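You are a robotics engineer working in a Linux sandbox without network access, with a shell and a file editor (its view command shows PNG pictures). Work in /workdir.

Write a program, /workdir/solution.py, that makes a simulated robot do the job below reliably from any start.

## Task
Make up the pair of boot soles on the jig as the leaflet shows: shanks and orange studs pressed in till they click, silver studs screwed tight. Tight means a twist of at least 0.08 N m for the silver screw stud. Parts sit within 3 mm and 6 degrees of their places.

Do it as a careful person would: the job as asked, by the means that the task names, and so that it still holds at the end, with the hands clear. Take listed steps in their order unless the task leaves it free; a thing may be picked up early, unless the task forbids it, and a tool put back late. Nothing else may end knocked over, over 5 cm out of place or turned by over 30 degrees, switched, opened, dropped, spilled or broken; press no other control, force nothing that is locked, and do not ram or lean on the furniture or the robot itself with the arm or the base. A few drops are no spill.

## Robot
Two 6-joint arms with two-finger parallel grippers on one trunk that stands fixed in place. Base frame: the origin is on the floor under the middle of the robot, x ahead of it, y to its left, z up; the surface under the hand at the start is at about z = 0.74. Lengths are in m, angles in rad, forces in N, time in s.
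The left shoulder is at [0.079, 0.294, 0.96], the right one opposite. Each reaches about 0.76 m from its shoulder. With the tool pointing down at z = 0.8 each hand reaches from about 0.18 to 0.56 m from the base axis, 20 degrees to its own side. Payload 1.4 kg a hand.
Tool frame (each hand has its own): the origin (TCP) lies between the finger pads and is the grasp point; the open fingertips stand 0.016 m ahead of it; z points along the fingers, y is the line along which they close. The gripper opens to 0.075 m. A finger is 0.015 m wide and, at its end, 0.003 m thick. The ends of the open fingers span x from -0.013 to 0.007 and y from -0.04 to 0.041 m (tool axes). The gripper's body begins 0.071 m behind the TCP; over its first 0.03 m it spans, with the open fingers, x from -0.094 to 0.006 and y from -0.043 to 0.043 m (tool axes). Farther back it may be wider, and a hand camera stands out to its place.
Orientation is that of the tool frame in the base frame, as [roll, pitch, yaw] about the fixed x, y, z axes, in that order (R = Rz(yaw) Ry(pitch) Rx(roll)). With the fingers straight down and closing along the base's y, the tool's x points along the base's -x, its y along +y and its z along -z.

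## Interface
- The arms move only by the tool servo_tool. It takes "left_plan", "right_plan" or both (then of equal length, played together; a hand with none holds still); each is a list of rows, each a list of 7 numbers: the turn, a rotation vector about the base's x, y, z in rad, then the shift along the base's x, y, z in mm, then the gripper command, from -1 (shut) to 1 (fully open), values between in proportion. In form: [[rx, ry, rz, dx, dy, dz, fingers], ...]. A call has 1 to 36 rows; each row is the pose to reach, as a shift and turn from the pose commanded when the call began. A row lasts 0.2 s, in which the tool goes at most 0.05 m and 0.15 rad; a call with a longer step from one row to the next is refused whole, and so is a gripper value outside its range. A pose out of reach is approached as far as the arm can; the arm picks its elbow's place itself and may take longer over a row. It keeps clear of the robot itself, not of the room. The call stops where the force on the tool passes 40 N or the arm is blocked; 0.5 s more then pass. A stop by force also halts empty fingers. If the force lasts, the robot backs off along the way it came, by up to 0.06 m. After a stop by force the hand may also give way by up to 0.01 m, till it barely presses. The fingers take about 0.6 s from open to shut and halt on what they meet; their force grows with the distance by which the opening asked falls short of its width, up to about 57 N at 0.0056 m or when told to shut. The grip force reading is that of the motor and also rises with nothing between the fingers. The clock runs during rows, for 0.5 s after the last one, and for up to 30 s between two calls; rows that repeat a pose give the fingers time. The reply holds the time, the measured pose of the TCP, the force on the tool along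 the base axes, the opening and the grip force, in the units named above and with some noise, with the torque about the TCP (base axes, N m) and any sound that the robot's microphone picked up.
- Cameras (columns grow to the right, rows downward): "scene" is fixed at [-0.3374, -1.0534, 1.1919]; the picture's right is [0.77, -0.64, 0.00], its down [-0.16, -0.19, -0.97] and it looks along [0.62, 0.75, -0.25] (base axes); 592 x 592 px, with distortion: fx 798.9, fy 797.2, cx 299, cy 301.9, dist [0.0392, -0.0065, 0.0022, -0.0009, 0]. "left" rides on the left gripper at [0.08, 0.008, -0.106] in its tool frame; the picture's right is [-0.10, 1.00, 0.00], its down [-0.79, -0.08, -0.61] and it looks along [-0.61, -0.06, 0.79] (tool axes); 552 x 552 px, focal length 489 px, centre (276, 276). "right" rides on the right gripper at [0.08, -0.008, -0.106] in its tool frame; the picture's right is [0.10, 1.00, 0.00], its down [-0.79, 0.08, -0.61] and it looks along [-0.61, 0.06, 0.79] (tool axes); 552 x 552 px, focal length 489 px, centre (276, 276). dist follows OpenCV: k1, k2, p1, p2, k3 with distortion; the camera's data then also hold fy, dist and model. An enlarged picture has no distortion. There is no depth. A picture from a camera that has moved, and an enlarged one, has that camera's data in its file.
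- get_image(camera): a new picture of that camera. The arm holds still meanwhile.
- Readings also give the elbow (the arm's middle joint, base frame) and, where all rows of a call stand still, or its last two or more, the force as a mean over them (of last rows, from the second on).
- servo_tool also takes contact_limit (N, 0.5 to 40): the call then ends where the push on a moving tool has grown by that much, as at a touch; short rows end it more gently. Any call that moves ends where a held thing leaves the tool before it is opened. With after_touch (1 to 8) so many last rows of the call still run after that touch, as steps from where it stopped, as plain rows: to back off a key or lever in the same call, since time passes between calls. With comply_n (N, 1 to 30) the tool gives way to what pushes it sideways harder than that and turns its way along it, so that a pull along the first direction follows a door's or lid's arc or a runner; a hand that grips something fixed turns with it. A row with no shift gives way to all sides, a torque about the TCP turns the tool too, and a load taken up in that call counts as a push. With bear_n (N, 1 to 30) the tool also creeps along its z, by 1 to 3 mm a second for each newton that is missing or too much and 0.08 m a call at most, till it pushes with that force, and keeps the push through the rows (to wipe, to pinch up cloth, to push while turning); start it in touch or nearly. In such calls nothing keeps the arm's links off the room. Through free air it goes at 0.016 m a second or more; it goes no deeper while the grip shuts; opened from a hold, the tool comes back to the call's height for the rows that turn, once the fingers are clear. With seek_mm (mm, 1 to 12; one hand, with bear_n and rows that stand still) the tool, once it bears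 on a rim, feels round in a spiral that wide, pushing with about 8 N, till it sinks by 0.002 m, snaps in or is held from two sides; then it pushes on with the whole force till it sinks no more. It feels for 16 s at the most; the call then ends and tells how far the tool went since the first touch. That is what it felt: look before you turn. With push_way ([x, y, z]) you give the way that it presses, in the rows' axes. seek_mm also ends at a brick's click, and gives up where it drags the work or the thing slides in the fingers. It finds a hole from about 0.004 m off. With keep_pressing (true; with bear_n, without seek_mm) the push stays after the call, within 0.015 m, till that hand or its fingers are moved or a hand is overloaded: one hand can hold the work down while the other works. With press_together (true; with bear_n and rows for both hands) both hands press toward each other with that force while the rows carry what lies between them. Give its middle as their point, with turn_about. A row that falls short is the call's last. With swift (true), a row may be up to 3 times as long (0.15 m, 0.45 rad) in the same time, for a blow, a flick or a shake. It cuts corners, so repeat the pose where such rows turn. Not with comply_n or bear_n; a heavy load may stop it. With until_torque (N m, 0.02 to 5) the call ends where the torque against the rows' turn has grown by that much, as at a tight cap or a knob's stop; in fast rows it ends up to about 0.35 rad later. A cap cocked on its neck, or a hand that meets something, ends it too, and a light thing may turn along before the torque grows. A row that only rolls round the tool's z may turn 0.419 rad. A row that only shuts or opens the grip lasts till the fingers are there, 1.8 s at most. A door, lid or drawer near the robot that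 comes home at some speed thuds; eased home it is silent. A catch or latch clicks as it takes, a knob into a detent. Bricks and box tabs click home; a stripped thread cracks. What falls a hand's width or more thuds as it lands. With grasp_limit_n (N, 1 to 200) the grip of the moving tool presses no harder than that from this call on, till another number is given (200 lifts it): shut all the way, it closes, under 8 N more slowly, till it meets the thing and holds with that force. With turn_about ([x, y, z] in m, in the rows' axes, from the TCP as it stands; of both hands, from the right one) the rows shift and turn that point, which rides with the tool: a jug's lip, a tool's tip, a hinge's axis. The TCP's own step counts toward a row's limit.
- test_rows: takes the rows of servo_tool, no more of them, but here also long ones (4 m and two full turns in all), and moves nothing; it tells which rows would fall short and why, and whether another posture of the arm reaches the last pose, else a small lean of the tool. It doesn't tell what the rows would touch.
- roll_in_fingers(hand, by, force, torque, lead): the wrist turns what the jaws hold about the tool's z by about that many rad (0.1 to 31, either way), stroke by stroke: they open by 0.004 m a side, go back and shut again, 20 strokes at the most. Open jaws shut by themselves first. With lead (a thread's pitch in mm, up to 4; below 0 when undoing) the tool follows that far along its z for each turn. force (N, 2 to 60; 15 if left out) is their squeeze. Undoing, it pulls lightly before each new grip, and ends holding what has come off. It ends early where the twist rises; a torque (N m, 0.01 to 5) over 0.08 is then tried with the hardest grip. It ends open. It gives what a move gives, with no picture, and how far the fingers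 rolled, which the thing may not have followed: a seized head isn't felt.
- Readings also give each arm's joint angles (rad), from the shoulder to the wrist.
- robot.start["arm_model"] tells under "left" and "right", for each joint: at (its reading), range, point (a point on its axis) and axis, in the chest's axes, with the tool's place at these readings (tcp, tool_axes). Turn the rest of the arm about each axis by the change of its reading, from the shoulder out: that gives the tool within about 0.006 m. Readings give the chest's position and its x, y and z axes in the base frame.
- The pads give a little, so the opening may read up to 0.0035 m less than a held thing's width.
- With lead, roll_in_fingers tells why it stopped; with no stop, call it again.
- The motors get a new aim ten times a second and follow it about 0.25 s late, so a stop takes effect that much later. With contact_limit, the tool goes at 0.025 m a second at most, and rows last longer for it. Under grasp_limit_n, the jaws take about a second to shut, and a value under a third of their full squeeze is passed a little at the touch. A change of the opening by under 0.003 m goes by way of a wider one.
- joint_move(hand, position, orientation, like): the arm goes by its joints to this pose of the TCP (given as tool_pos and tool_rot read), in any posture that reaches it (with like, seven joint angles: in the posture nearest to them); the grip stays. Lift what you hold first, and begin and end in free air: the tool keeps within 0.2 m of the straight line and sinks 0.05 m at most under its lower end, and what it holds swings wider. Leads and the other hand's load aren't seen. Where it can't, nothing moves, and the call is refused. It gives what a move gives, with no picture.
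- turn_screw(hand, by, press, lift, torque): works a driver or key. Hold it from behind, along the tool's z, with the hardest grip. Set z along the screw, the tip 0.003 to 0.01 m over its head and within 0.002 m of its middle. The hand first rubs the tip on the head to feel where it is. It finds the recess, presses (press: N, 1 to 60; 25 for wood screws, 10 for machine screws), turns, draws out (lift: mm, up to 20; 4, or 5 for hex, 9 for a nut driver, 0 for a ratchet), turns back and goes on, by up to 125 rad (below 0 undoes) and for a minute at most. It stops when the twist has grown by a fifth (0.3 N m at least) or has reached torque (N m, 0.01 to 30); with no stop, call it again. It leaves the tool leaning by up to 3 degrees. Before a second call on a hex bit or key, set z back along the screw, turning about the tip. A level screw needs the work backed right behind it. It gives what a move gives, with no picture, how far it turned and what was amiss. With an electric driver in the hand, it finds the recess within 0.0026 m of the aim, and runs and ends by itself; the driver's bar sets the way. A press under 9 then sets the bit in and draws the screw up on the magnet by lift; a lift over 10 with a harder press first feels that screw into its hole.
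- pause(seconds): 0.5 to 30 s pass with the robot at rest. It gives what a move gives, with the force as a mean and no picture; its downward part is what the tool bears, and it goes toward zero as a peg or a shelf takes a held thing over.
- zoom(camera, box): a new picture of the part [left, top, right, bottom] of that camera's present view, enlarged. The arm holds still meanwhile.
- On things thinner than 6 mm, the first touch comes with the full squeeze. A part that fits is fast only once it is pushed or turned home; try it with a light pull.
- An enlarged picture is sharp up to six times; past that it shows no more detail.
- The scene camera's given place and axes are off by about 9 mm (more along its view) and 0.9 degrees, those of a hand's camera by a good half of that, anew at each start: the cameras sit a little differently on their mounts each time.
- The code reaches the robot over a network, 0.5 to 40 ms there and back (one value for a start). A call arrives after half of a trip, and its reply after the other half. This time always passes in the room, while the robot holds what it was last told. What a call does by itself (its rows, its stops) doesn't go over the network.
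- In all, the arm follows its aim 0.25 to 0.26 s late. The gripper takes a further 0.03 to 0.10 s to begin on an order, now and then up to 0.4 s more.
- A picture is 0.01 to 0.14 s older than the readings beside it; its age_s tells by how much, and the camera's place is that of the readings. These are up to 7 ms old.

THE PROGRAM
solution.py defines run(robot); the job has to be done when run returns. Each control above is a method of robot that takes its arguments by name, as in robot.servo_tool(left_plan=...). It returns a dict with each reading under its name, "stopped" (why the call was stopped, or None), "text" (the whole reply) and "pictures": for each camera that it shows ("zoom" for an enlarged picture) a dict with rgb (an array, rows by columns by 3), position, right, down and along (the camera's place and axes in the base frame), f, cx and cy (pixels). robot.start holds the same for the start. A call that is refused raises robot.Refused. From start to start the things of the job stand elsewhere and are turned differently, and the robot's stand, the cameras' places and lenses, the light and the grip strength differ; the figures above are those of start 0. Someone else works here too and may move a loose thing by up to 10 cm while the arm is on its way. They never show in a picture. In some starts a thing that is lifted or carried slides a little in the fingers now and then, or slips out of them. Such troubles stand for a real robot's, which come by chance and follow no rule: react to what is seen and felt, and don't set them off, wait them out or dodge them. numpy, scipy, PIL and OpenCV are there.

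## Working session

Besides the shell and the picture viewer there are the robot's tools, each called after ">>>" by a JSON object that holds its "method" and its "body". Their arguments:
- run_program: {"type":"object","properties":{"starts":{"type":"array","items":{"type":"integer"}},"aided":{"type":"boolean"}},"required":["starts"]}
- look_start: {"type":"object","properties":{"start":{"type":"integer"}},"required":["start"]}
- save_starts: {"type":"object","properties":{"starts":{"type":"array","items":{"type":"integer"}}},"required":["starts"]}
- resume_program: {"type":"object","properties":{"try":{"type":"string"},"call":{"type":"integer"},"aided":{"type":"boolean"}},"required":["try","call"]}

Start 0 reads:
time_s: 0.0
left_tool_pos: [0.3438, 0.1968, 0.9772]
left_tool_rot: [-3.14, 0.005, -3.14]
left_ft_force: [-0.3, 1.1, -0.1]
left_ft_torque: [0.0, 0.01, 0.0]
left_grip_width: 0.0749
left_gripper_force: 0.2
left_joint angles: [0.305, 0.269, 0.0, 1.531, 1.337, 1.571, 0.305]
left_elbow: [0.1453, 0.2726, 1.2142]
right_tool_pos: [0.3138, -0.1138, 0.9574]
right_tool_rot: [3.131, 0.002, -3.14]
right_ft_force: [0.8, 0.0, -0.2]
right_ft_torque: [-0.01, -0.01, -0.02]
right_grip_width: 0.0749
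right_gripper_force: 0.0
right_joint angles: [0.557, 0.3, 0.0, 1.569, 1.265, 1.564, 0.555]
right_elbow: [0.144, -0.247, 1.2122]
chest position: [-0.0, 0.0, 0.96]
chest axes: [[1.0, -0.0004, 0.0], [0.0004, 1.0, 0.0], [0.0, 0.0, 1.0]]
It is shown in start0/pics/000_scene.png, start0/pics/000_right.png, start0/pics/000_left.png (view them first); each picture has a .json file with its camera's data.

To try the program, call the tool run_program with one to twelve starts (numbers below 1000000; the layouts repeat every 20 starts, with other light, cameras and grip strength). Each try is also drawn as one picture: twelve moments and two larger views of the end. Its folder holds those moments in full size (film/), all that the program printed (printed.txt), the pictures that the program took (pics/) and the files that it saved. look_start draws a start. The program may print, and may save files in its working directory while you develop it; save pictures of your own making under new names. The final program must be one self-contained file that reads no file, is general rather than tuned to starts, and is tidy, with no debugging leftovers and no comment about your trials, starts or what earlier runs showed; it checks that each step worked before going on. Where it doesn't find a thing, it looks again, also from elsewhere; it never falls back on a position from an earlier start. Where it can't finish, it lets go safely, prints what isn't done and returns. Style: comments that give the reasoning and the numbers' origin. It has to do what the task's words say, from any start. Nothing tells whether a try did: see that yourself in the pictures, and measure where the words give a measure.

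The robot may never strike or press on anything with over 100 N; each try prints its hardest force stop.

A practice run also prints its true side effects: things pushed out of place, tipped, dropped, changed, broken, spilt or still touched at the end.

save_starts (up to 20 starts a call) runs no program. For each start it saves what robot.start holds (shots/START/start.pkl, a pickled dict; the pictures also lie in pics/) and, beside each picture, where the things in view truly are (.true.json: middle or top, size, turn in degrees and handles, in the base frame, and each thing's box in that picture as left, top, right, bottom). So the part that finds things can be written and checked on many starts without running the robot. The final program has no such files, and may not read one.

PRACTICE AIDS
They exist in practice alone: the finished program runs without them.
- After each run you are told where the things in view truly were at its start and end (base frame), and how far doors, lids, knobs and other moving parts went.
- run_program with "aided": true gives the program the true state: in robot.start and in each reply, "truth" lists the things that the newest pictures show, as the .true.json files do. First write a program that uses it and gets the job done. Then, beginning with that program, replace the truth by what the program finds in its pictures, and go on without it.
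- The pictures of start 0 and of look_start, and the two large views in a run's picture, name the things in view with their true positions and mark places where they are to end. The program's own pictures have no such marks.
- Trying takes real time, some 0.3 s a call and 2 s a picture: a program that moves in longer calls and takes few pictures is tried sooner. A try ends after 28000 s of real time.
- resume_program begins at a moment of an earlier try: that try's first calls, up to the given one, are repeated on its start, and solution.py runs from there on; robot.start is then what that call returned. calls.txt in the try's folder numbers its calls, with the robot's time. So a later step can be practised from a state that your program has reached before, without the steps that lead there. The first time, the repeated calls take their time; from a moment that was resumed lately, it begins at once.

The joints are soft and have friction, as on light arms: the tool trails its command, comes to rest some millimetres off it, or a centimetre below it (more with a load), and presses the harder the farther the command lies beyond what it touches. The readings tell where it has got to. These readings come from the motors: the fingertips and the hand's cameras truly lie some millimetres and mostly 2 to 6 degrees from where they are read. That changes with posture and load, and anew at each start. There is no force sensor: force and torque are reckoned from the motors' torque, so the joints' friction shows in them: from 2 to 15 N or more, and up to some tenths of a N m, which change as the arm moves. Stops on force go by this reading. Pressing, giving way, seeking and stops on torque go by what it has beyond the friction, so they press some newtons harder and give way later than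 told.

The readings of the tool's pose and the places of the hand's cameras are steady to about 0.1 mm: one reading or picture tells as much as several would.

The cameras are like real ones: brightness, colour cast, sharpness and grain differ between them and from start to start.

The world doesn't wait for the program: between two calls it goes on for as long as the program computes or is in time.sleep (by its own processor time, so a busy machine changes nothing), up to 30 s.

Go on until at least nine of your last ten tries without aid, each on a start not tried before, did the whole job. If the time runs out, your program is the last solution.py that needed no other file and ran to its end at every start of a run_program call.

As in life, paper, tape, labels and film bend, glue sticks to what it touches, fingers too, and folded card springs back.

```bash
cd /workdir; ls -laR . | head -50; for f in start0/pics/*.json; do echo $f; cat $f; echo; done; nproc; free -g; python3 -c "import cv2, scipy, numpy; print(cv2.__version__, scipy.__version__, numpy.__version__)"
```

```text
.:
total 16
drwxr-xr-x  4 agent agent 4096 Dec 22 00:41 .
drwxr-xr-x 22 root  root  4096 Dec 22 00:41 ..
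drwxr-xr-x  2 agent agent 4096 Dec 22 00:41 pics
drwxr-xr-x  3 agent agent 4096 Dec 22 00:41 start0

./pics:
total 8
drwxr-xr-x 2 agent agent 4096 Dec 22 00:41 .
drwxr-xr-x 4 agent agent 4096 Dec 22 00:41 ..

./start0:
total 12
drwxr-xr-x 3 agent agent 4096 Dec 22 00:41 .
drwxr-xr-x 4 agent agent 4096 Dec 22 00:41 ..
drwxr-xr-x 2 agent agent 4096 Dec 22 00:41 pics

./start0/pics:
total 1080
drwxr-xr-x 2 agent agent   4096 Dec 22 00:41 .
drwxr-xr-x 3 agent agent   4096 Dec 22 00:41 ..
-rw-r--r-- 1 agent agent    197 Jan  1  1970 000_left.json
-rw-r--r-- 1 agent agent 346754 Jan  1  1970 000_left.png
-rw-r--r-- 1 agent agent    197 Jan  1  1970 000_right.json
-rw-r--r-- 1 agent agent 310150 Jan  1  1970 000_right.png
-rw-r--r-- 1 agent agent    278 Jan  1  1970 000_scene.json
-rw-r--r-- 1 agent agent 423059 Jan  1  1970 000_scene.png
start0/pics/000_left.json
{"position": [0.2634, 0.2042, 1.0835], "right": [0.0968, 0.9953, -0.0005], "down": [0.784, -0.0759, 0.6162], "along": [0.6132, -0.06, -0.7876], "f": 489.3, "cx": 276.0, "cy": 276.0, "age_s": 0.021}
start0/pics/000_right.json
{"position": [0.2337, -0.1223, 1.0622], "right": [-0.0988, 0.995, 0.0096], "down": [0.7858, 0.0722, 0.6142], "along": [0.6106, 0.0682, -0.789], "f": 489.3, "cx": 276.0, "cy": 276.0, "age_s": 0.041}
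start0/pics/000_scene.json
{"position": [-0.3374, -1.0534, 1.1919], "right": [0.772, -0.6357, 0.0], "down": [-0.1592, -0.1933, -0.9681], "along": [0.6154, 0.7474, -0.2505], "f": 798.9, "cx": 299.0, "cy": 301.9, "fy": 797.2, "dist": [0.0392, -0.0065, 0.0022, -0.0009, 0], "model": "radial", "age_s": 0.102}
2
               total        used        free      shared  buff/cache   available
Mem:               3           0           3           0           0           3
Swap:              0           0           0
4.12.0 1.16.1 2.3.5
```

View /workdir/start0/pics/000_scene.png

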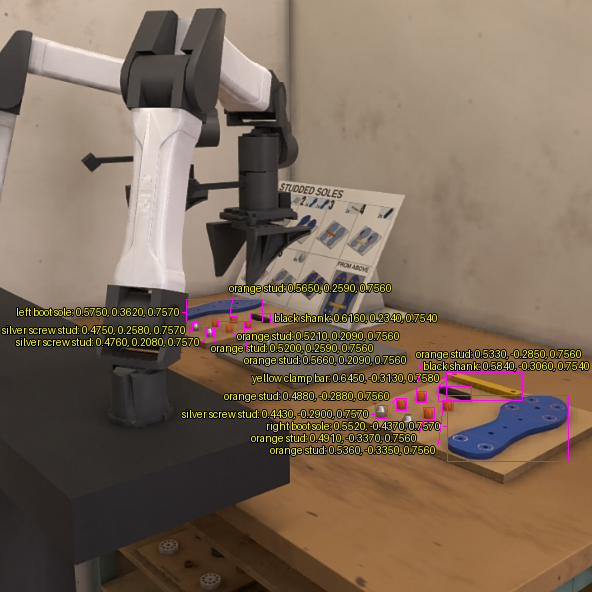

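View /workdir/start0/pics/000_right.png

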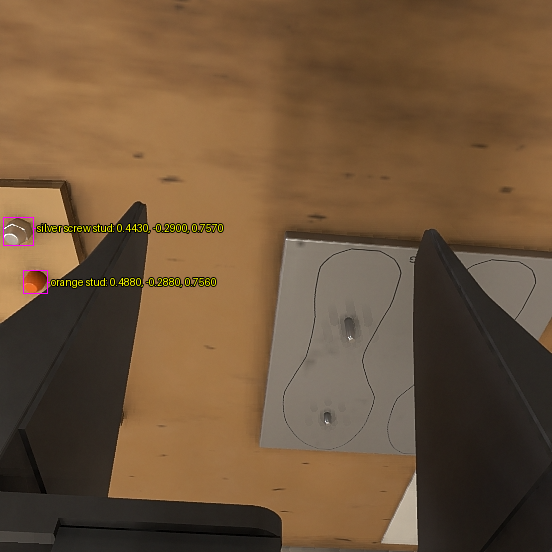

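View /workdir/start0/pics/000_left.png

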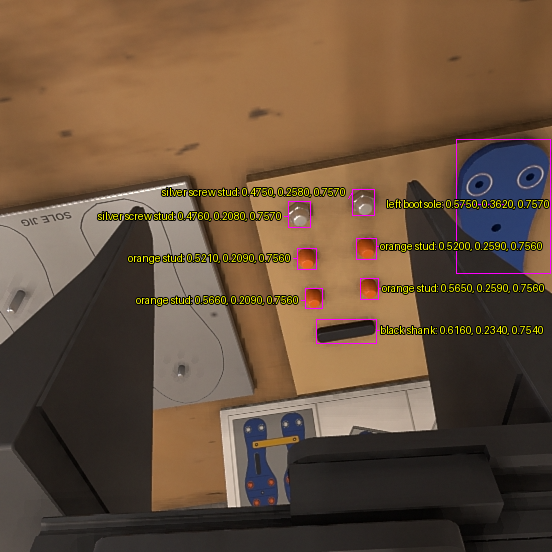

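>>> {"method": "save_starts", "body": {"starts": [0,1,2,3,4,5,6,7,8,9,10,11,12,13,14,15,16,17,18,19]}}

```text
shots/0: start.pkl, pics/000_scene.true.json, pics/000_right.true.json, pics/000_left.true.json
shots/1: start.pkl, pics/000_scene.true.json, pics/000_right.true.json, pics/000_left.true.json
shots/2: start.pkl, pics/000_scene.true.json, pics/000_right.true.json, pics/000_left.true.json
shots/3: start.pkl, pics/000_scene.true.json, pics/000_right.true.json, pics/000_left.true.json
shots/4: start.pkl, pics/000_scene.true.json, pics/000_right.true.json, pics/000_left.true.json
shots/5: start.pkl, pics/000_scene.true.json, pics/000_right.true.json, pics/000_left.true.json
shots/6: start.pkl, pics/000_scene.true.json, pics/000_right.true.json, pics/000_left.true.json
shots/7: start.pkl, pics/000_scene.true.json, pics/000_right.true.json, pics/000_left.true.json
shots/8: start.pkl, pics/000_scene.true.json, pics/000_right.true.json, pics/000_left.true.json
shots/9: start.pkl, pics/000_scene.true.json, pics/000_right.true.json, pics/000_left.true.json
shots/10: start.pkl, pics/000_scene.true.json, pics/000_right.true.json, pics/000_left.true.json
shots/11: start.pkl, pics/000_scene.true.json, pics/000_right.true.json, pics/000_left.true.json
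shots/12: start.pkl, pics/000_scene.true.json, pics/000_right.true.json, pics/000_left.true.json
shots/13: start.pkl, pics/000_scene.true.json, pics/000_right.true.json, pics/000_left.true.json
shots/14: start.pkl, pics/000_scene.true.json, pics/000_right.true.json, pics/000_left.true.json
shots/15: start.pkl, pics/000_scene.true.json, pics/000_right.true.json, pics/000_left.true.json
shots/16: start.pkl, pics/000_scene.true.json, pics/000_right.true.json, pics/000_left.true.json
shots/17: start.pkl, pics/000_scene.true.json, pics/000_right.true.json, pics/000_left.true.json
shots/18: start.pkl, pics/000_scene.true.json, pics/000_right.true.json, pics/000_left.true.json
shots/19: start.pkl, pics/000_scene.true.json, pics/000_right.true.json, pics/000_left.true.json
```

```bash
cd /workdir; cat > solution.py <<'EOF'
import numpy as np, pickle
from PIL import Image
def run(robot):
    print(robot.start.keys())
    for k,v in robot.start.items():
        if k!='pictures': print(k, v)
    print([m for m in dir(robot) if not m.startswith('_')])
    r=robot.zoom(camera='scene', box=[230,160,420,350])
    print(r['text'])
    r=robot.zoom(camera='scene', box=[270,170,410,260])
    r=robot.zoom(camera='scene', box=[250,240,400,340])
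    r=robot.zoom(camera='scene', box=[370,350,580,490])
    r=robot.zoom(camera='left', box=[210,400,330,520])
    r=robot.zoom(camera='left', box=[270,170,410,350])
    r=robot.zoom(camera='right', box=[250,220,480,450])
    print({k:v for k,v in r['pictures']['zoom'].items() if k!='rgb'}, r['pictures']['zoom']['rgb'].shape)
EOF
```

```text
(no output)
```

>>> {"method": "run_program", "body": {"starts": [0], "aided": true}}

```text
start 0: the program ran to its end; ended at 0 s after 7 calls; force stops 0; side effects: none; picture: runs/002_start0/film.png
truly, at the start (base frame, m): left boot sole middle [0.575, 0.362, 0.757], turned -92.0 degrees; right boot sole middle [0.552, -0.437, 0.757], turned -84.0 degrees; yellow clamp bar middle [0.645, -0.313, 0.758], turned -86.0 degrees; black shank middle [0.616, 0.234, 0.754], turned 0.0 degrees; orange stud middle [0.521, 0.209, 0.756], turned -90.0 degrees; orange stud middle [0.52, 0.259, 0.756], turned -90.0 degrees; orange stud middle [0.566, 0.209, 0.756], turned -90.0 degrees; orange stud middle [0.565, 0.259, 0.756], turned -90.0 degrees; silver screw stud middle [0.476, 0.208, 0.757], turned -90.0 degrees; silver screw stud middle [0.475, 0.258, 0.757], turned -90.0 degrees; black shank middle [0.584, -0.306, 0.754], turned 4.0 degrees; orange stud middle [0.488, -0.288, 0.756], turned -86.0 degrees; orange stud middle [0.491, -0.337, 0.756], turned -86.0 degrees; orange stud middle [0.533, -0.285, 0.756], turned -86.0 degrees; orange stud middle [0.536, -0.335, 0.756], turned -86.0 degrees; silver screw stud middle [0.443, -0.29, 0.757], turned -86.0 degrees
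truly, at the end (base frame, m): left boot sole middle [0.575, 0.362, 0.757], turned -92.0 degrees; right boot sole middle [0.552, -0.437, 0.757], turned -84.0 degrees; yellow clamp bar middle [0.645, -0.313, 0.758], turned -86.0 degrees; black shank middle [0.616, 0.234, 0.754], turned 0.0 degrees; orange stud middle [0.521, 0.209, 0.756], turned -90.0 degrees; orange stud middle [0.52, 0.259, 0.756], turned -90.0 degrees; orange stud middle [0.566, 0.209, 0.756], turned -90.0 degrees; orange stud middle [0.565, 0.259, 0.756], turned -90.0 degrees; silver screw stud middle [0.476, 0.208, 0.757], turned -90.0 degrees; silver screw stud middle [0.475, 0.258, 0.757], turned -90.0 degrees; black shank middle [0.584, -0.306, 0.754], turned 4.0 degrees; orange stud middle [0.488, -0.288, 0.756], turned -86.0 degrees; orange stud middle [0.491, -0.337, 0.756], turned -86.0 degrees; orange stud middle [0.533, -0.285, 0.756], turned -86.0 degrees; orange stud middle [0.536, -0.335, 0.756], turned -86.0 degrees; silver screw stud middle [0.443, -0.29, 0.757], turned -86.0 degrees
5, 0.015, 0.02], 'yaw': -86.0, 'tilt': 0, 'foot_top_z': [0.746, 0.766]}, {'name': 'orange stud', 'centre': [0.491, -0.337, 0.756], 'size': [0.015, 0.015, 0.02], 'yaw': -86.0, 'tilt': 0, 'foot_top_z': [0.746, 0.766]}, {'name': 'orange stud', 'centre': [0.533, -0.285, 0.756], 'size': [0.015, 0.015, 0.02], 'yaw': -86.0, 'tilt': 0, 'foot_top_z': [0.746, 0.766]}, {'name': 'orange stud', 'centre': [0.536, -0.335, 0.756], 'size': [0.015, 0.015, 0.02], 'yaw': -86.0, 'tilt': 0, 'foot_top_z': [0.746, 0.766]}, {'name': 'silver screw stud', 'centre': [0.443, -0.29, 0.757], 'size': [0.015, 0.017, 0.023], 'yaw': -86.0, 'tilt': 0, 'foot_top_z': [0.746, 0.769]}]
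arm_model {'left': {'at': [0.30473, 0.26826, 0.0, 1.53013, 1.33762, 1.57132, 0.30613], 'range': [[-2.58309, 3.01942], [-1.53589, 2.05949], [0.0, 0.0], [0.03491, 3.05433], [-1.53589, 1.53589], [0.03491, 3.10669], [-2.05949, 2.05949]], 'point': [[0.06, 0.3, -0.0409], [0.0791, 0.294, 0.0], [0.0791, 0.294, 0.0], [0.1458, 0.273, 0.2546], [0.3864, 0.1973, 0.2578], [0.4245, 0.1853, 0.184], [0.387, 0.1971, 0.1485]], 'axis': [[0.0, 0.0, -1.0], [0.3001, 0.9539, 0.0], [0.0, 0.0, 0.0], [0.3001, 0.9539, 0.0], [0.3001, 0.9539, 0.0], [0.9539, -0.3001, 0.0056], [-0.0056, 0.0011, 1.0]], 'slides': [False, False, False, False, False, False, False], 'tcp': [0.3437, 0.1969, 0.0172], 'tool_axes': [[-1.0, -0.0013, -0.0056], [-0.0013, 1.0, -0.0011], [0.0056, -0.0011, -1.0]]}, 'right': {'at': [0.55641, 0.30002, 0.0, 1.56888, 1.26589, 1.56364, 0.55414], 'range': [[-2.58309, 3.01942], [-1.53589, 2.05949], [0.0, 0.0], [0.03491, 3.05433], [-1.53589, 1.53589], [0.03491, 3.10669], [-2.05949, 2.05949]], 'point': [[0.06, -0.3, -0.0409], [0.077, -0.2894, 0.0], [0.077, -0.2894, 0.0], [0.1432, -0.2482, 0.2522], [0.3571, -0.1152, 0.2376], [0.3911, -0.0941, 0.1639], [0.3576, -0.1146, 0.1283]], 'axis': [[0.0, 0.0, 1.0], [-0.5281, 0.8492, 0.0], [0.0, 0.0, 0.0], [-0.5281, 0.8492, 0.0], [-0.5281, 0.8492, 0.0], [-0.8492, -0.5281, -0.0069], [0.0021, 0.0097, -1.0]], 'slides': [False, False, False, False, False, False, False], 'tcp': [0.3139, -0.1135, -0.0027], 'tool_axes': [[-1.0, -0.0022, -0.0022], [-0.0022, 1.0, 0.0097], [0.0021, 0.0097, -1.0]]}}
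['Refused', 'start']
3.11 times; it has an f, cx and cy of its own
{'position': array([ 0.2338, -0.1222,  1.0622]), 'right': array([-0.0992,  0.995 ,  0.0098]), 'down': array([0.7857, 0.0724, 0.6143]), 'along': array([ 0.6106,  0.0686, -0.789 ]), 'f': 1174.2, 'cx': 62.4, 'cy': 134.4, 'age_s': 0.026} (552, 552, 3)
```

```bash
cd /workdir; ls -R runs | head -50; cat runs/002_start0/printed.txt | head -c 6000; cat runs/002_start0/calls.txt
```

```text
runs:
002_start0

runs/002_start0:
calls.txt
film
film.png
pics
printed.txt
solution.py

runs/002_start0/film:
00_0s.png
01_0s.png
02_0s.png
03_0s.png
04_0s.png
05_0s.png
06_0s.png
07_0s.png
08_0s.png
09_0s.png
10_0s.png
11_0s.png

runs/002_start0/pics:
000_left.json
000_left.png
000_right.json
000_right.png
000_scene.json
000_scene.png
001_zoom.json
001_zoom.png
002_zoom.json
002_zoom.png
003_zoom.json
003_zoom.png
004_zoom.json
004_zoom.png
005_zoom.json
005_zoom.png
006_zoom.json
006_zoom.png
007_zoom.json
007_zoom.png
dict_keys(['stopped', 'text', 'time_s', 'left_tool_pos', 'left_tool_rot', 'left_ft_force', 'left_ft_torque', 'left_grip_width', 'left_gripper_force', 'left_joint angles', 'left_elbow', 'right_tool_pos', 'right_tool_rot', 'right_ft_force', 'right_ft_torque', 'right_grip_width', 'right_gripper_force', 'right_joint angles', 'right_elbow', 'chest position', 'chest axes', 'truth', 'pictures', 'arm_model'])
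stopped None
text time_s: 0.0
left_tool_pos: [0.3438, 0.1968, 0.9772]
left_tool_rot: [-3.14, 0.005, -3.14]
left_ft_force: [-0.3, 1.1, -0.1]
left_ft_torque: [0.0, 0.01, 0.0]
left_grip_width: 0.0749
left_gripper_force: 0.2
left_joint angles: [0.305, 0.269, 0.0, 1.531, 1.337, 1.571, 0.305]
left_elbow: [0.1453, 0.2726, 1.2142]
right_tool_pos: [0.3138, -0.1138, 0.9574]
right_tool_rot: [3.131, 0.002, -3.14]
right_ft_force: [0.8, 0.0, -0.2]
right_ft_torque: [-0.01, -0.01, -0.02]
right_grip_width: 0.0749
right_gripper_force: 0.0
right_joint angles: [0.557, 0.3, 0.0, 1.569, 1.265, 1.564, 0.555]
right_elbow: [0.144, -0.247, 1.2122]
chest position: [-0.0, 0.0, 0.96]
chest axes: [[1.0, -0.0004, 0.0], [0.0004, 1.0, 0.0], [0.0, 0.0, 1.0]]
time_s 0.0
left_tool_pos [0.3438, 0.1968, 0.9772]
left_tool_rot [-3.14, 0.005, -3.14]
left_ft_force [-0.3, 1.1, -0.1]
left_ft_torque [0.0, 0.01, 0.0]
left_grip_width 0.0749
left_gripper_force 0.2
left_joint angles [0.305, 0.269, 0.0, 1.531, 1.337, 1.571, 0.305]
left_elbow [0.1453, 0.2726, 1.2142]
right_tool_pos [0.3138, -0.1138, 0.9574]
right_tool_rot [3.131, 0.002, -3.14]
right_ft_force [0.8, 0.0, -0.2]
right_ft_torque [-0.01, -0.01, -0.02]
right_grip_width 0.0749
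right_gripper_force 0.0
right_joint angles [0.557, 0.3, 0.0, 1.569, 1.265, 1.564, 0.555]
right_elbow [0.144, -0.247, 1.2122]
chest position [-0.0, 0.0, 0.96]
chest axes [[1.0, -0.0004, 0.0], [0.0004, 1.0, 0.0], [0.0, 0.0, 1.0]]
truth [{'name': 'left boot sole', 'centre': [0.575, 0.362, 0.757], 'size': [0.088, 0.254, 0.009], 'yaw': -92.0, 'tilt': 0, 'foot_top_z': [0.753, 0.762]}, {'name': 'right boot sole', 'centre': [0.552, -0.437, 0.757], 'size': [0.088, 0.254, 0.009], 'yaw': -84.0, 'tilt': 0, 'foot_top_z': [0.753, 0.762]}, {'name': 'yellow clamp bar', 'centre': [0.645, -0.313, 0.758], 'size': [0.132, 0.018, 0.01], 'yaw': -86.0, 'tilt': 0, 'foot_top_z': [0.753, 0.763]}, {'name': 'black shank', 'centre': [0.616, 0.234, 0.754], 'size': [0.014, 0.056, 0.016], 'yaw': 0.0, 'tilt': 0, 'foot_top_z': [0.746, 0.762]}, {'name': 'orange stud', 'centre': [0.521, 0.209, 0.756], 'size': [0.015, 0.015, 0.02], 'yaw': -90.0, 'tilt': 0, 'foot_top_z': [0.746, 0.766]}, {'name': 'orange stud', 'centre': [0.52, 0.259, 0.756], 'size': [0.015, 0.015, 0.02], 'yaw': -90.0, 'tilt': 0, 'foot_top_z': [0.746, 0.766]}, {'name': 'orange stud', 'centre': [0.566, 0.209, 0.756], 'size': [0.015, 0.015, 0.02], 'yaw': -90.0, 'tilt': 0, 'foot_top_z': [0.746, 0.766]}, {'name': 'orange stud', 'centre': [0.565, 0.259, 0.756], 'size': [0.015, 0.015, 0.02], 'yaw': -90.0, 'tilt': 0, 'foot_top_z': [0.746, 0.766]}, {'name': 'silver screw stud', 'centre': [0.476, 0.208, 0.757], 'size': [0.015, 0.017, 0.023], 'yaw': -90.0, 'tilt': 0, 'foot_top_z': [0.746, 0.769]}, {'name': 'silver screw stud', 'centre': [0.475, 0.258, 0.757], 'size': [0.015, 0.017, 0.023], 'yaw': -90.0, 'tilt': 0, 'foot_top_z': [0.746, 0.769]}, {'name': 'black shank', 'centre': [0.584, -0.306, 0.754], 'size': [0.014, 0.056, 0.016], 'yaw': 4.0, 'tilt':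 0, 'foot_top_z': [0.746, 0.762]}, {'name': 'orange stud', 'centre': [0.488, -0.288, 0.756], 'size': [0.015, 0.015, 0.02], 'yaw': -86.0, 'tilt': 0, 'foot_top_z': [0.746, 0.766]}, {'name': 'orange stud', 'centre': [0.491, -0.337, 0.756], 'size': [0.015, 0.015, 0.02], 'yaw': -86.0, 'tilt': 0, 'foot_top_z': [0.746, 0.766]}, {'name': 'orange stud', 'centre': [0.533, -0.285, 0.756], 'size': [0.015, 0.015, 0.02], 'yaw': -86.0, 'tilt': 0, 'foot_top_z': [0.746, 0.766]}, {'name': 'orange stud', 'centre': [0.536, -0.335, 0.756], 'size': [0.015, 0.015, 0.02], 'yaw': -86.0, 'tilt': 0, 'foot_top_z': [0.746, 0.766]}, {'name': 'silver screw stud', 'centre': [0.443, -0.29, 0.757], 'size': [0.015, 0.017, 0.023], 'yaw': -86.0, 'tilt': 0, 'foot_top_z': [0.746, 0.769]}]
arm_model {'left': {'at': [0.30473, 0.26826, 0.0, 1.53013, 1.33762, 1.57132, 0.30613], 'range': [[-2.58309, 3.01942], [-1.53589, 2.05949], [0.0, 0.0], [0.03491, 3.05433], [-1.53589, 1.53589], [0.03491, 3.10669], [-2.05949, 2.05949]], 'point': [[0.06, 0.3, -0.0409], [0.0791, 0.294, 0.0], [0.0791, 0.294, 0.0], [0.1458, 0.273, 0.2546], [0.3864, 0.1973, 0.2578], [0.4245, 0.1853, 0.184], [0.387, 0.1971, 0.1485]], 'axis': [[0.0, 0.0, -1.0], [0.3001, 0.9539, 0.0], [0.0, 0.0, 0.0], [0.3001, 0.9539, 0.0], [0.3001, 0.9539, 0.0], [0.9539, -0.3001, 0.0056], [-0.0056, 0.0011, 1.0]], 'slides': [False, False, False, False, False, False, False], 'tcp': [0.3437, 0.1969, 0.0172], 'tool_axes': [[-1.0, -0.0013, -0.0056], [-0.0013, 1.0, -0.0011], [0.0056, -0.0011, -1.0]]}, 'right': {'at': [0.55641, 0.30002, 0.0, 1.56888, 1.26589, 1.56364, 0.55414], 'range': [[-2.58309, 3.01942], [-1.53589, 2.05949], [0.0, 0.0], [0.03491, 3.05433], [-1.53589, 1.53589], [0.03491, 3.10669], [-2.05949, 2.05949]], 'point': [[0.06, -0.3, -0.0409], [0.077, -0.2894, 0.0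], [0.077, -0.2894, 0.0], [0.1432, -0.2482, 0.2522], [0.3571, -0.1152, 0.2376], [0.3911, -0.0941, 0.1639], [0.3576, -0.1146, 0.1283]], 'axis': [[0.0, 0.0, 1.0], [-0.5281, 0.8492, 0.0], [0.0, 0.0, 0.0], [-0.5281, 0.8492, 0.0], [-0.5281, 0.8492, 0.0], [-0.8492, -0.5281, -0.0069], [0.0021, 0.0097, -1.0]], 'slides': [False, False, False, False, False, False, False], 'tcp': [0.3139, -0.1135, -0.0027], 'tool_axes': [[-1.0, -0.0022, -0.0022], [-0.0022, 1.0, 0.0097], [0.0021, 0.0097, -1.0]]}}
['Refused', 'start']
3.11 times; it has an f, cx and cy of its own
{'position': array([ 0.2338, -0.1222,  1.0622]), 'right': array([-0.0992,  0.995 ,  0.0098]), 'down': array([0.7857, 0.0724, 0.6143]), 'along': array([ 0.6106,  0.0686, -0.789 ]), 'f': 1174.2, 'cx': 62.4, 'cy': 134.4, 'age_s': 0.021 0.1 s zoom
2 0.1 s zoom
3 0.2 s zoom
4 0.2 s zoom
5 0.3 s zoom
6 0.3 s zoom
7 0.3 s zoom
```

View /workdir/runs/002_start0/pics/001_zoom.png

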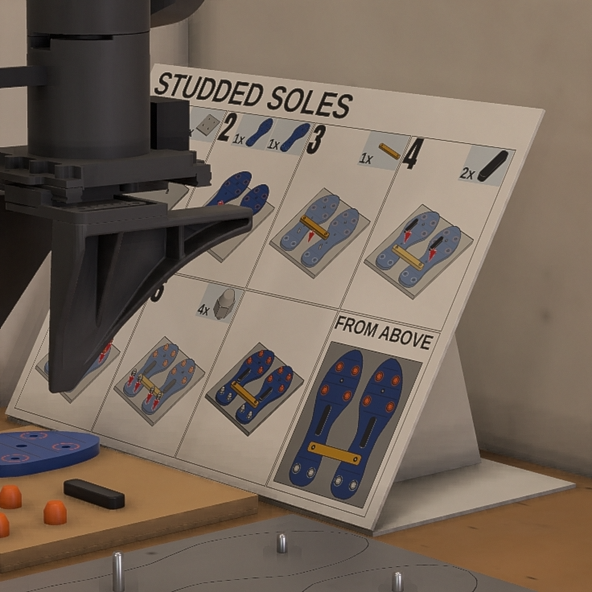

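View /workdir/runs/002_start0/pics/004_zoom.png

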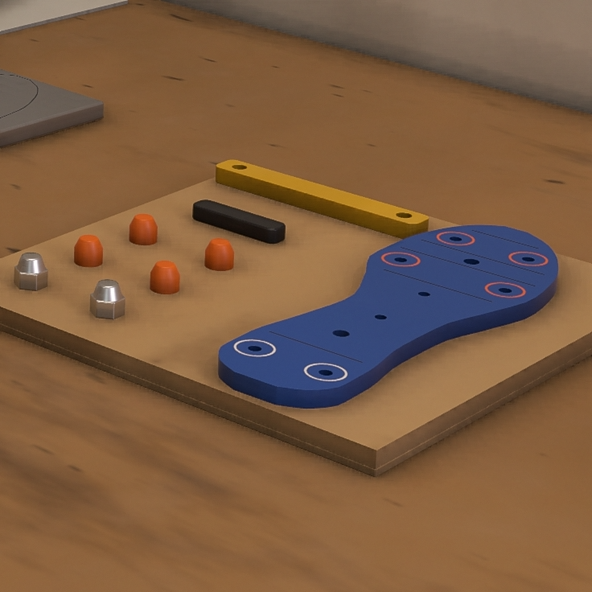

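View /workdir/runs/002_start0/pics/005_zoom.png

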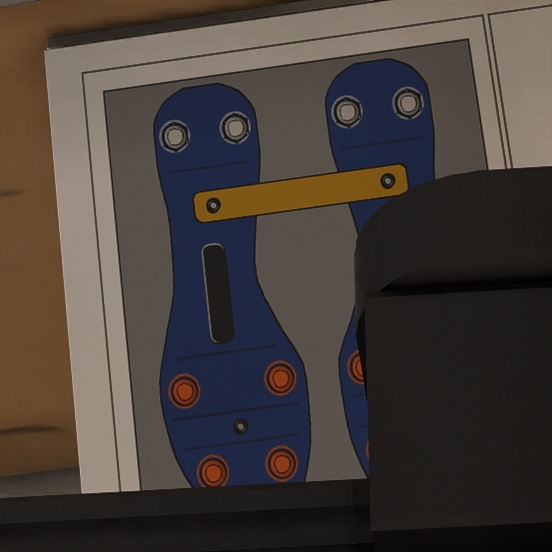

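View /workdir/runs/002_start0/pics/006_zoom.png

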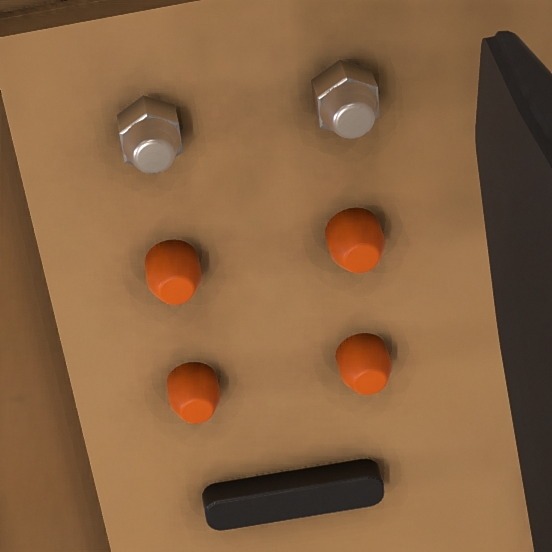

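View /workdir/runs/002_start0/film.png

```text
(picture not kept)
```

```bash
cd /workdir; ls shots/1 shots/1/pics; cat shots/1/pics/000_scene.true.json | head -c 1500; cat > /tmp/m.py <<'EOF'
import pickle, numpy as np
from PIL import Image
for cam in ['scene','left','right']:
    W=400
    im=Image.new('RGB',(5*W,4*W))
    for s in range(20):
        d=pickle.load(open(f'shots/{s}/start.pkl','rb'))
        im.paste(Image.fromarray(d['pictures'][cam]['rgb']).resize((W,W)),((s%5)*W,(s//5)*W))
    im.save(f'/tmp/all_{cam}.png')
import json
for s in range(20):
    d=pickle.load(open(f'shots/{s}/start.pkl','rb'))
    print(s,d['left_tool_pos'],d['left_tool_rot'],d['right_tool_pos'],d['right_tool_rot'],d['chest position'],d['chest axes'][0], d['pictures']['left']['f'],d['pictures']['right']['f'],d['pictures']['scene']['position'])
    seen=set()
    for cam in ['scene','left','right']:
        t=json.load(open(f'shots/{s}/pics/000_{cam}.true.json'))
        t=t if isinstance(t,list) else t.get('things',t)
        for o in t:
            k=(o['name'],tuple(o['centre']))
            if k in seen: continue
            seen.add(k)
            if 'stud' in o['name']: continue
            print('    ',o['name'],o['centre'],o['size'],o['yaw'])
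    print('    n orange',sum('orange' in k[0] for k in seen),'silver',sum('silver' in k[0] for k in seen))
EOF
python3 /tmp/m.py
```

```text
shots/1:
pics
start.pkl

shots/1/pics:
000_left.json
000_left.png
000_left.true.json
000_right.json
000_right.png
000_right.true.json
000_scene.json
000_scene.png
000_scene.true.json
{"time_s": 0.0, "things": [{"name": "left boot sole", "centre": [0.567, 0.364, 0.757], "size": [0.088, 0.254, 0.009], "yaw": -86.0, "tilt": 0, "foot_top_z": [0.753, 0.762], "box": [173, 137, 250, 212]}, {"name": "right boot sole", "centre": [0.543, -0.435, 0.757], "size": [0.088, 0.254, 0.009], "yaw": -88.0, "tilt": 0, "foot_top_z": [0.753, 0.762], "box": [424, 383, 516, 495]}, {"name": "yellow clamp bar", "centre": [0.643, -0.317, 0.758], "size": [0.132, 0.018, 0.01], "yaw": -90.0, "tilt": 0, "foot_top_z": [0.753, 0.763], "box": [432, 336, 486, 385]}, {"name": "black shank", "centre": [0.62, 0.24, 0.754], "size": [0.014, 0.056, 0.016], "yaw": 6.0, "tilt": 0, "foot_top_z": [0.746, 0.762], "box": [250, 187, 271, 205]}, {"name": "orange stud", "centre": [0.527, 0.206, 0.756], "size": [0.015, 0.015, 0.02], "yaw": -84.0, "tilt": 0, "foot_top_z": [0.746, 0.766], "box": [238, 229, 246, 237]}, {"name": "orange stud", "centre": [0.523, 0.256, 0.756], "size": [0.015, 0.015, 0.02], "yaw": -84.0, "tilt": 0, "foot_top_z": [0.746, 0.766], "box": [221, 216, 228, 224]}, {"name": "orange stud", "centre": [0.572, 0.211, 0.756], "size": [0.015, 0.015, 0.02], "yaw": -84.0, "tilt": 0, "foot_top_z": [0.746, 0.766], "box": [251, 215, 258, 222]}, {"name": "orange stud", "centre": [0.567, 0.26, 0.756], "size": [0.015, 0.015, 0.02], "yaw": -84.0, "tilt": 0, "foot_top_z": [0.746, 0.766], "box": [234, 202, 241, 209]}, {"name": "silver screw stud", "centre": [0.483, 0.202, 0.757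], "size": [0.015, 0.017,0 [0.3438, 0.1968, 0.9772] [-3.14, 0.005, -3.14] [0.3138, -0.1138, 0.9574] [3.131, 0.002, -3.14] [-0.0, 0.0, 0.96] [1.0, -0.0004, 0.0] 489.3 489.3 [-0.3374 -1.0534  1.1919]
     left boot sole [0.575, 0.362, 0.757] [0.088, 0.254, 0.009] -92.0
     right boot sole [0.552, -0.437, 0.757] [0.088, 0.254, 0.009] -84.0
     yellow clamp bar [0.645, -0.313, 0.758] [0.132, 0.018, 0.01] -86.0
     black shank [0.616, 0.234, 0.754] [0.014, 0.056, 0.016] 0.0
     black shank [0.584, -0.306, 0.754] [0.014, 0.056, 0.016] 4.0
    n orange 8 silver 3
1 [0.3296, 0.2183, 0.9958] [-3.137, 0.004, -3.14] [0.2802, -0.4362, 0.9563] [-3.13, 0.004, 3.14] [-0.0, 0.0001, 0.9601] [1.0, -0.0004, 0.0] 489.3 489.3 [ 0.2762 -0.1964  1.8483]
     left boot sole [0.567, 0.364, 0.757] [0.088, 0.254, 0.009] -86.0
     right boot sole [0.543, -0.435, 0.757] [0.088, 0.254, 0.009] -88.0
     yellow clamp bar [0.643, -0.317, 0.758] [0.132, 0.018, 0.01] -90.0
     black shank [0.62, 0.24, 0.754] [0.014, 0.056, 0.016] 6.0
     black shank [0.583, -0.307, 0.754] [0.014, 0.056, 0.016] 0.0
    n orange 8 silver 3
2 [0.3245, 0.227, 1.0183] [-3.141, 0.003, -3.14] [0.2806, -0.4366, 0.9803] [-3.119, -0.004, 3.138] [0.0001, -0.0001, 0.9598] [1.0, -0.0004, 0.0] 489.3 489.3 [-0.1455 -0.7076  1.2158]
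     left boot sole [0.557, 0.375, 0.757] [0.088, 0.254, 0.009] -85.0
     right boot sole [0.561, -0.442, 0.757] [0.088, 0.254, 0.009] -87.0
     yellow clamp bar [0.658, -0.322, 0.758] [0.132, 0.018, 0.01] -89.0
     black shank [0.612, 0.253, 0.754] [0.014, 0.056, 0.016] 7.0
     black shank [0.598, -0.313, 0.754] [0.014, 0.056, 0.016] 1.0
    n orange 8 silver 3
3 [0.3331, 0.214, 0.957] [3.138, 0.003, 3.14] [0.2786, -0.4395, 0.9894] [-3.117, -0.004, 3.138] [0.0001, -0.0001, 0.9601] [1.0, -0.0004, 0.0] 489.3 489.3 [0.2873 0.2792 1.8184]
     left boot sole [0.581, 0.353, 0.757] [0.088, 0.254, 0.009] -97.0
     right boot sole [0.567, -0.428, 0.757] [0.088, 0.254, 0.009] -88.0
     yellow clamp bar [0.667, -0.31, 0.758] [0.132, 0.018, 0.01] -90.0
     black shank [0.61, 0.222, 0.754] [0.014, 0.056, 0.016] -5.0
     black shank [0.607, -0.3, 0.754] [0.014, 0.056, 0.016] 0.0
    n orange 8 silver 3
4 [0.3318, 0.2161, 0.9569] [3.137, 0.004, 3.141] [0.3469, -0.4954, 0.9559] [-3.121, 0.0, -3.141] [0.0, 0.0, 0.9599] [1.0, 0.0, 0.0] 489.3 489.3 [-0.0308 -0.5784  1.5344]
     left boot sole [0.567, 0.343, 0.757] [0.088, 0.254, 0.009] -92.0
     right boot sole [0.558, -0.436, 0.757] [0.088, 0.254, 0.009] -88.0
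     yellow clamp bar [0.658, -0.318, 0.758] [0.132, 0.018, 0.01] -90.0
     black shank [0.607, 0.215, 0.754] [0.014, 0.056, 0.016] 0.0
     black shank [0.598, -0.308, 0.754] [0.014, 0.056, 0.016] 0.0
    n orange 8 silver 3
5 [0.3273, 0.2241, 1.0117] [3.134, 0.009, -3.141] [0.2743, -0.4404, 0.9865] [-3.126, -0.011, 3.142] [-0.0, 0.0, 0.9601] [1.0, -0.0004, 0.0] 489.3 489.3 [-0.1873 -1.1225  2.0609]
     left boot sole [0.567, 0.343, 0.757] [0.088, 0.254, 0.009] -92.0
     right boot sole [0.555, -0.433, 0.757] [0.088, 0.254, 0.009] -86.0
     yellow clamp bar [0.651, -0.313, 0.758] [0.132, 0.018, 0.01] -88.0
     black shank [0.607, 0.215, 0.754] [0.014, 0.056, 0.016] 0.0
     black shank [0.591, -0.304, 0.754] [0.014, 0.056, 0.016] 2.0
    n orange 8 silver 3
6 [0.3055, 0.138, 1.012] [3.138, 0.006, 3.14] [0.3251, -0.0794, 0.9569] [-3.136, 0.002, 3.14] [0.0, 0.0001, 0.9601] [1.0, -0.0004, 0.0] 489.3 489.3 [-0.0429 -0.8399  1.1025]
     left boot sole [0.567, 0.343, 0.757] [0.088, 0.254, 0.009] -92.0
     right boot sole [0.557, -0.437, 0.757] [0.088, 0.254, 0.009] -86.0
     yellow clamp bar [0.653, -0.317, 0.758] [0.132, 0.018, 0.01] -88.0
     black shank [0.607, 0.215, 0.754] [0.014, 0.056, 0.016] 0.0
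     black shank [0.593, -0.308, 0.754] [0.014, 0.056, 0.016] 2.0
    n orange 8 silver 3
7 [0.3295, 0.2202, 0.9571] [3.136, 0.007, 3.142] [0.3156, -0.1061, 0.9569] [3.137, -0.002, -3.14] [0.0001, 0.0, 0.9598] [1.0, -0.0004, 0.0] 489.3 489.3 [-0.0113 -1.2512  1.1681]
     left boot sole [0.567, 0.343, 0.757] [0.088, 0.254, 0.009] -92.0
     right boot sole [0.557, -0.429, 0.757] [0.088, 0.254, 0.009] -82.0
     yellow clamp bar [0.644, -0.301, 0.758] [0.132, 0.018, 0.01] -84.0
     black shank [0.607, 0.215, 0.754] [0.014, 0.056, 0.016] 0.0
     black shank [0.584, -0.297, 0.754] [0.014, 0.056, 0.016] 6.0
    n orange 8 silver 3
8 [0.3385, 0.2023, 0.9571] [-3.133, 0.0, 3.141] [0.3169, -0.103, 0.9571] [3.135, -0.002, -3.14] [0.0001, 0.0, 0.96] [1.0, 0.0, 0.0] 489.3 489.3 [ 0.2063 -0.1575  1.8568]
     left boot sole [0.556, 0.37, 0.757] [0.088, 0.254, 0.009] -86.0
     right boot sole [0.567, -0.428, 0.757] [0.088, 0.254, 0.009] -88.0
     yellow clamp bar [0.667, -0.31, 0.758] [0.132, 0.018, 0.01] -90.0
     black shank [0.61, 0.247, 0.754] [0.014, 0.056, 0.016] 6.0
     black shank [0.607, -0.3, 0.754] [0.014, 0.056, 0.016] 0.0
    n orange 8 silver 3
9 [0.3426, 0.1963, 0.9566] [3.142, 0.0, 3.141] [0.2658, -0.0625, 0.957] [-3.135, 0.002, -3.138] [-0.0001, 0.0001, 0.9601] [1.0, 0.0, 0.0] 489.3 489.3 [-0.0855 -1.2113  1.1379]
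     left boot sole [0.576, 0.35, 0.757] [0.088, 0.254, 0.009] -94.0
     right boot sole [0.568, -0.438, 0.757] [0.088, 0.254, 0.009] -85.0
     yellow clamp bar [0.662, -0.315, 0.758] [0.132, 0.018, 0.01] -87.0
     black shank [0.611, 0.22, 0.754] [0.014, 0.056, 0.016] -2.0
     black shank [0.601, -0.308, 0.754] [0.014, 0.056, 0.016] 3.0
    n orange 8 silver 3
10 [0.2884, 0.1688, 0.9951] [-3.133, 0.004, -3.141] [0.2626, -0.0705, 1.0021] [3.131, -0.002, -3.138] [-0.0001, -0.0001, 0.9599] [1.0, -0.0004, 0.0] 489.3 489.3 [-0.1284 -0.7715  1.1187]
     left boot sole [0.565, 0.368, 0.757] [0.088, 0.254, 0.009] -89.0
     right boot sole [0.552, -0.439, 0.757] [0.088, 0.254, 0.009] -86.0
     yellow clamp bar [0.649, -0.318, 0.758] [0.132, 0.018, 0.01] -88.0
     black shank [0.611, 0.241, 0.754] [0.014, 0.056, 0.016] 3.0
     black shank [0.588, -0.31, 0.754] [0.014, 0.056, 0.016] 2.0
    n orange 8 silver 3
11 [0.3454, 0.196, 0.9568] [-3.124, 0.014, -3.141] [0.2771, -0.4405, 0.9803] [-3.122, 0.002, 3.138] [-0.0001, -0.0001, 0.96] [1.0, -0.0004, 0.0] 489.3 489.3 [-0.0241 -0.7669  1.3051]
     left boot sole [0.572, 0.345, 0.757] [0.088, 0.254, 0.009] -89.0
     right boot sole [0.567, -0.428, 0.757] [0.088, 0.254, 0.009] -88.0
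     yellow clamp bar [0.667, -0.31, 0.758] [0.132, 0.018, 0.01] -90.0
     black shank [0.619, 0.22, 0.754] [0.014, 0.056, 0.016] 3.0
     black shank [0.607, -0.3, 0.754] [0.014, 0.056, 0.016] 0.0
    n orange 7 silver 4
12 [0.356, 0.1713, 0.954] [-3.133, 0.002, -3.141] [0.2771, -0.4391, 0.9554] [-3.126, -0.002, 3.138] [0.0, -0.0003, 0.9599] [1.0, -0.0004, 0.0] 489.3 489.3 [-0.1535 -0.736   1.1509]
     left boot sole [0.565, 0.347, 0.757] [0.088, 0.254, 0.009] -91.0
     right boot sole [0.55, -0.436, 0.757] [0.088, 0.254, 0.009] -92.0
     yellow clamp bar [0.659, -0.326, 0.758] [0.132, 0.018, 0.01] -94.0
     black shank [0.608, 0.22, 0.754] [0.014, 0.056, 0.016] 1.0
     black shank [0.6, -0.312, 0.754] [0.014, 0.056, 0.016] -4.0
    n orange 8 silver 3
13 [0.3453, 0.1922, 0.9572] [-3.131, 0.004, 3.141] [0.2634, -0.0712, 1.0006] [3.133, 0.0, 3.141] [-0.0, -0.0001, 0.96] [1.0, -0.0004, 0.0] 489.3 489.3 [ 0.15   -0.7918  1.4208]
     left boot sole [0.567, 0.358, 0.757] [0.088, 0.254, 0.009] -88.0
     right boot sole [0.547, -0.44, 0.757] [0.088, 0.254, 0.009] -94.0
     yellow clamp bar [0.658, -0.333, 0.758] [0.132, 0.018, 0.01] -96.0
     black shank [0.616, 0.233, 0.754] [0.014, 0.056, 0.016] 4.0
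     black shank [0.6, -0.317, 0.754] [0.014, 0.056, 0.016] -6.0
    n orange 8 silver 3
14 [0.3474, 0.1883, 0.9571] [-3.135, 0.002, 3.142] [0.2606, -0.084, 0.9983] [3.123, 0.011, 3.138] [0.0, 0.0001, 0.9599] [1.0, -0.0004, 0.0] 489.3 489.3 [ 0.0568 -0.7252  1.4607]
     left boot sole [0.575, 0.344, 0.757] [0.088, 0.254, 0.009] -94.0
     right boot sole [0.555, -0.442, 0.757] [0.088, 0.254, 0.009] -90.0
     yellow clamp bar [0.66, -0.328, 0.758] [0.132, 0.018, 0.01] -92.0
     black shank [0.611, 0.215, 0.754] [0.014, 0.056, 0.016] -2.0
     black shank [0.601, -0.316, 0.754] [0.014, 0.056, 0.016] -2.0
    n orange 8 silver 3
15 [0.3548, 0.177, 0.9572] [3.136, 0.005, 3.141] [0.2664, -0.0608, 0.9828] [3.139, 0.002, -3.14] [0.0001, 0.0001, 0.9602] [1.0, -0.0004, 0.0] 489.3 489.3 [ 0.136  -0.8011  1.4178]
     left boot sole [0.567, 0.343, 0.757] [0.088, 0.254, 0.009] -92.0
     right boot sole [0.546, -0.436, 0.757] [0.088, 0.254, 0.009] -91.0
     yellow clamp bar [0.652, -0.323, 0.758] [0.132, 0.018, 0.01] -93.0
     black shank [0.607, 0.215, 0.754] [0.014, 0.056, 0.016] 0.0
     black shank [0.592, -0.31, 0.754] [0.014, 0.056, 0.016] -3.0
    n orange 8 silver 3
16 [0.328, 0.2179, 0.9873] [-3.136, -0.005, 3.14] [0.3159, -0.1082, 0.9571] [3.133, 0.002, -3.14] [-0.0001, 0.0001, 0.9598] [1.0, -0.0004, 0.0] 489.3 489.3 [ 0.1972 -0.7712  1.5045]
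     left boot sole [0.58, 0.346, 0.757] [0.088, 0.254, 0.009] -96.0
     right boot sole [0.558, -0.44, 0.757] [0.088, 0.254, 0.009] -85.0
     yellow clamp bar [0.652, -0.317, 0.758] [0.132, 0.018, 0.01] -87.0
     black shank [0.612, 0.216, 0.754] [0.014, 0.056, 0.016] -4.0
     black shank [0.591, -0.31, 0.754] [0.014, 0.056, 0.016] 3.0
    n orange 8 silver 3
17 [0.33, 0.219, 0.9572] [3.138, 0.005, 3.141] [0.2812, -0.4375, 0.9552] [-3.129, -0.005, 3.138] [0.0, 0.0001, 0.96] [1.0, -0.0004, 0.0] 489.3 489.3 [ 0.05   -0.8626  1.8611]
     left boot sole [0.565, 0.374, 0.757] [0.088, 0.254, 0.009] -84.0
     right boot sole [0.581, -0.43, 0.757] [0.088, 0.254, 0.009] -79.0
     yellow clamp bar [0.662, -0.299, 0.758] [0.132, 0.018, 0.01] -81.0
     black shank [0.622, 0.253, 0.754] [0.014, 0.056, 0.016] 8.0
     black shank [0.601, -0.298, 0.754] [0.014, 0.056, 0.016] 9.0
     left sole board [0.573, 0.317, 0.746] [0.26, 0.264, 0.013] -82.0
     right sole board [0.572, -0.373, 0.746] [0.26, 0.264, 0.013] -81.0
    n orange 6 silver 3
18 [0.3425, 0.199, 0.9571] [3.14, 0.006, 3.142] [0.3234, -0.0823, 0.9568] [3.133, 0.0, 3.142] [-0.0001, -0.0, 0.9601] [1.0, 0.0, 0.0] 489.3 489.3 [-0.0948 -0.7686  1.1159]
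     left boot sole [0.556, 0.366, 0.757] [0.088, 0.254, 0.009] -86.0
     right boot sole [0.562, -0.43, 0.757] [0.088, 0.254, 0.009] -87.0
     yellow clamp bar [0.659, -0.311, 0.758] [0.132, 0.018, 0.01] -89.0
     black shank [0.61, 0.243, 0.754] [0.014, 0.056, 0.016] 6.0
     black shank [0.599, -0.302, 0.754] [0.014, 0.056, 0.016] 1.0
    n orange 8 silver 3
19 [0.2991, 0.1478, 0.9782] [-3.129, 0.002, 3.14] [0.2554, -0.0857, 1.0122] [-3.13, -0.021, -3.14] [0.0001, 0.0001, 0.96] [1.0, -0.0004, 0.0] 489.3 489.3 [ 0.0814 -1.1902  1.4041]
     left boot sole [0.556, 0.358, 0.757] [0.088, 0.254, 0.009] -83.0
     right boot sole [0.567, -0.438, 0.757] [0.088, 0.254, 0.009] -85.0
     yellow clamp bar [0.661, -0.315, 0.758] [0.132, 0.018, 0.01] -87.0
     black shank [0.616, 0.238, 0.754] [0.014, 0.056, 0.016] 9.0
     black shank [0.601, -0.308, 0.754] [0.014, 0.056, 0.016] 3.0
    n orange 8 silver 3
```

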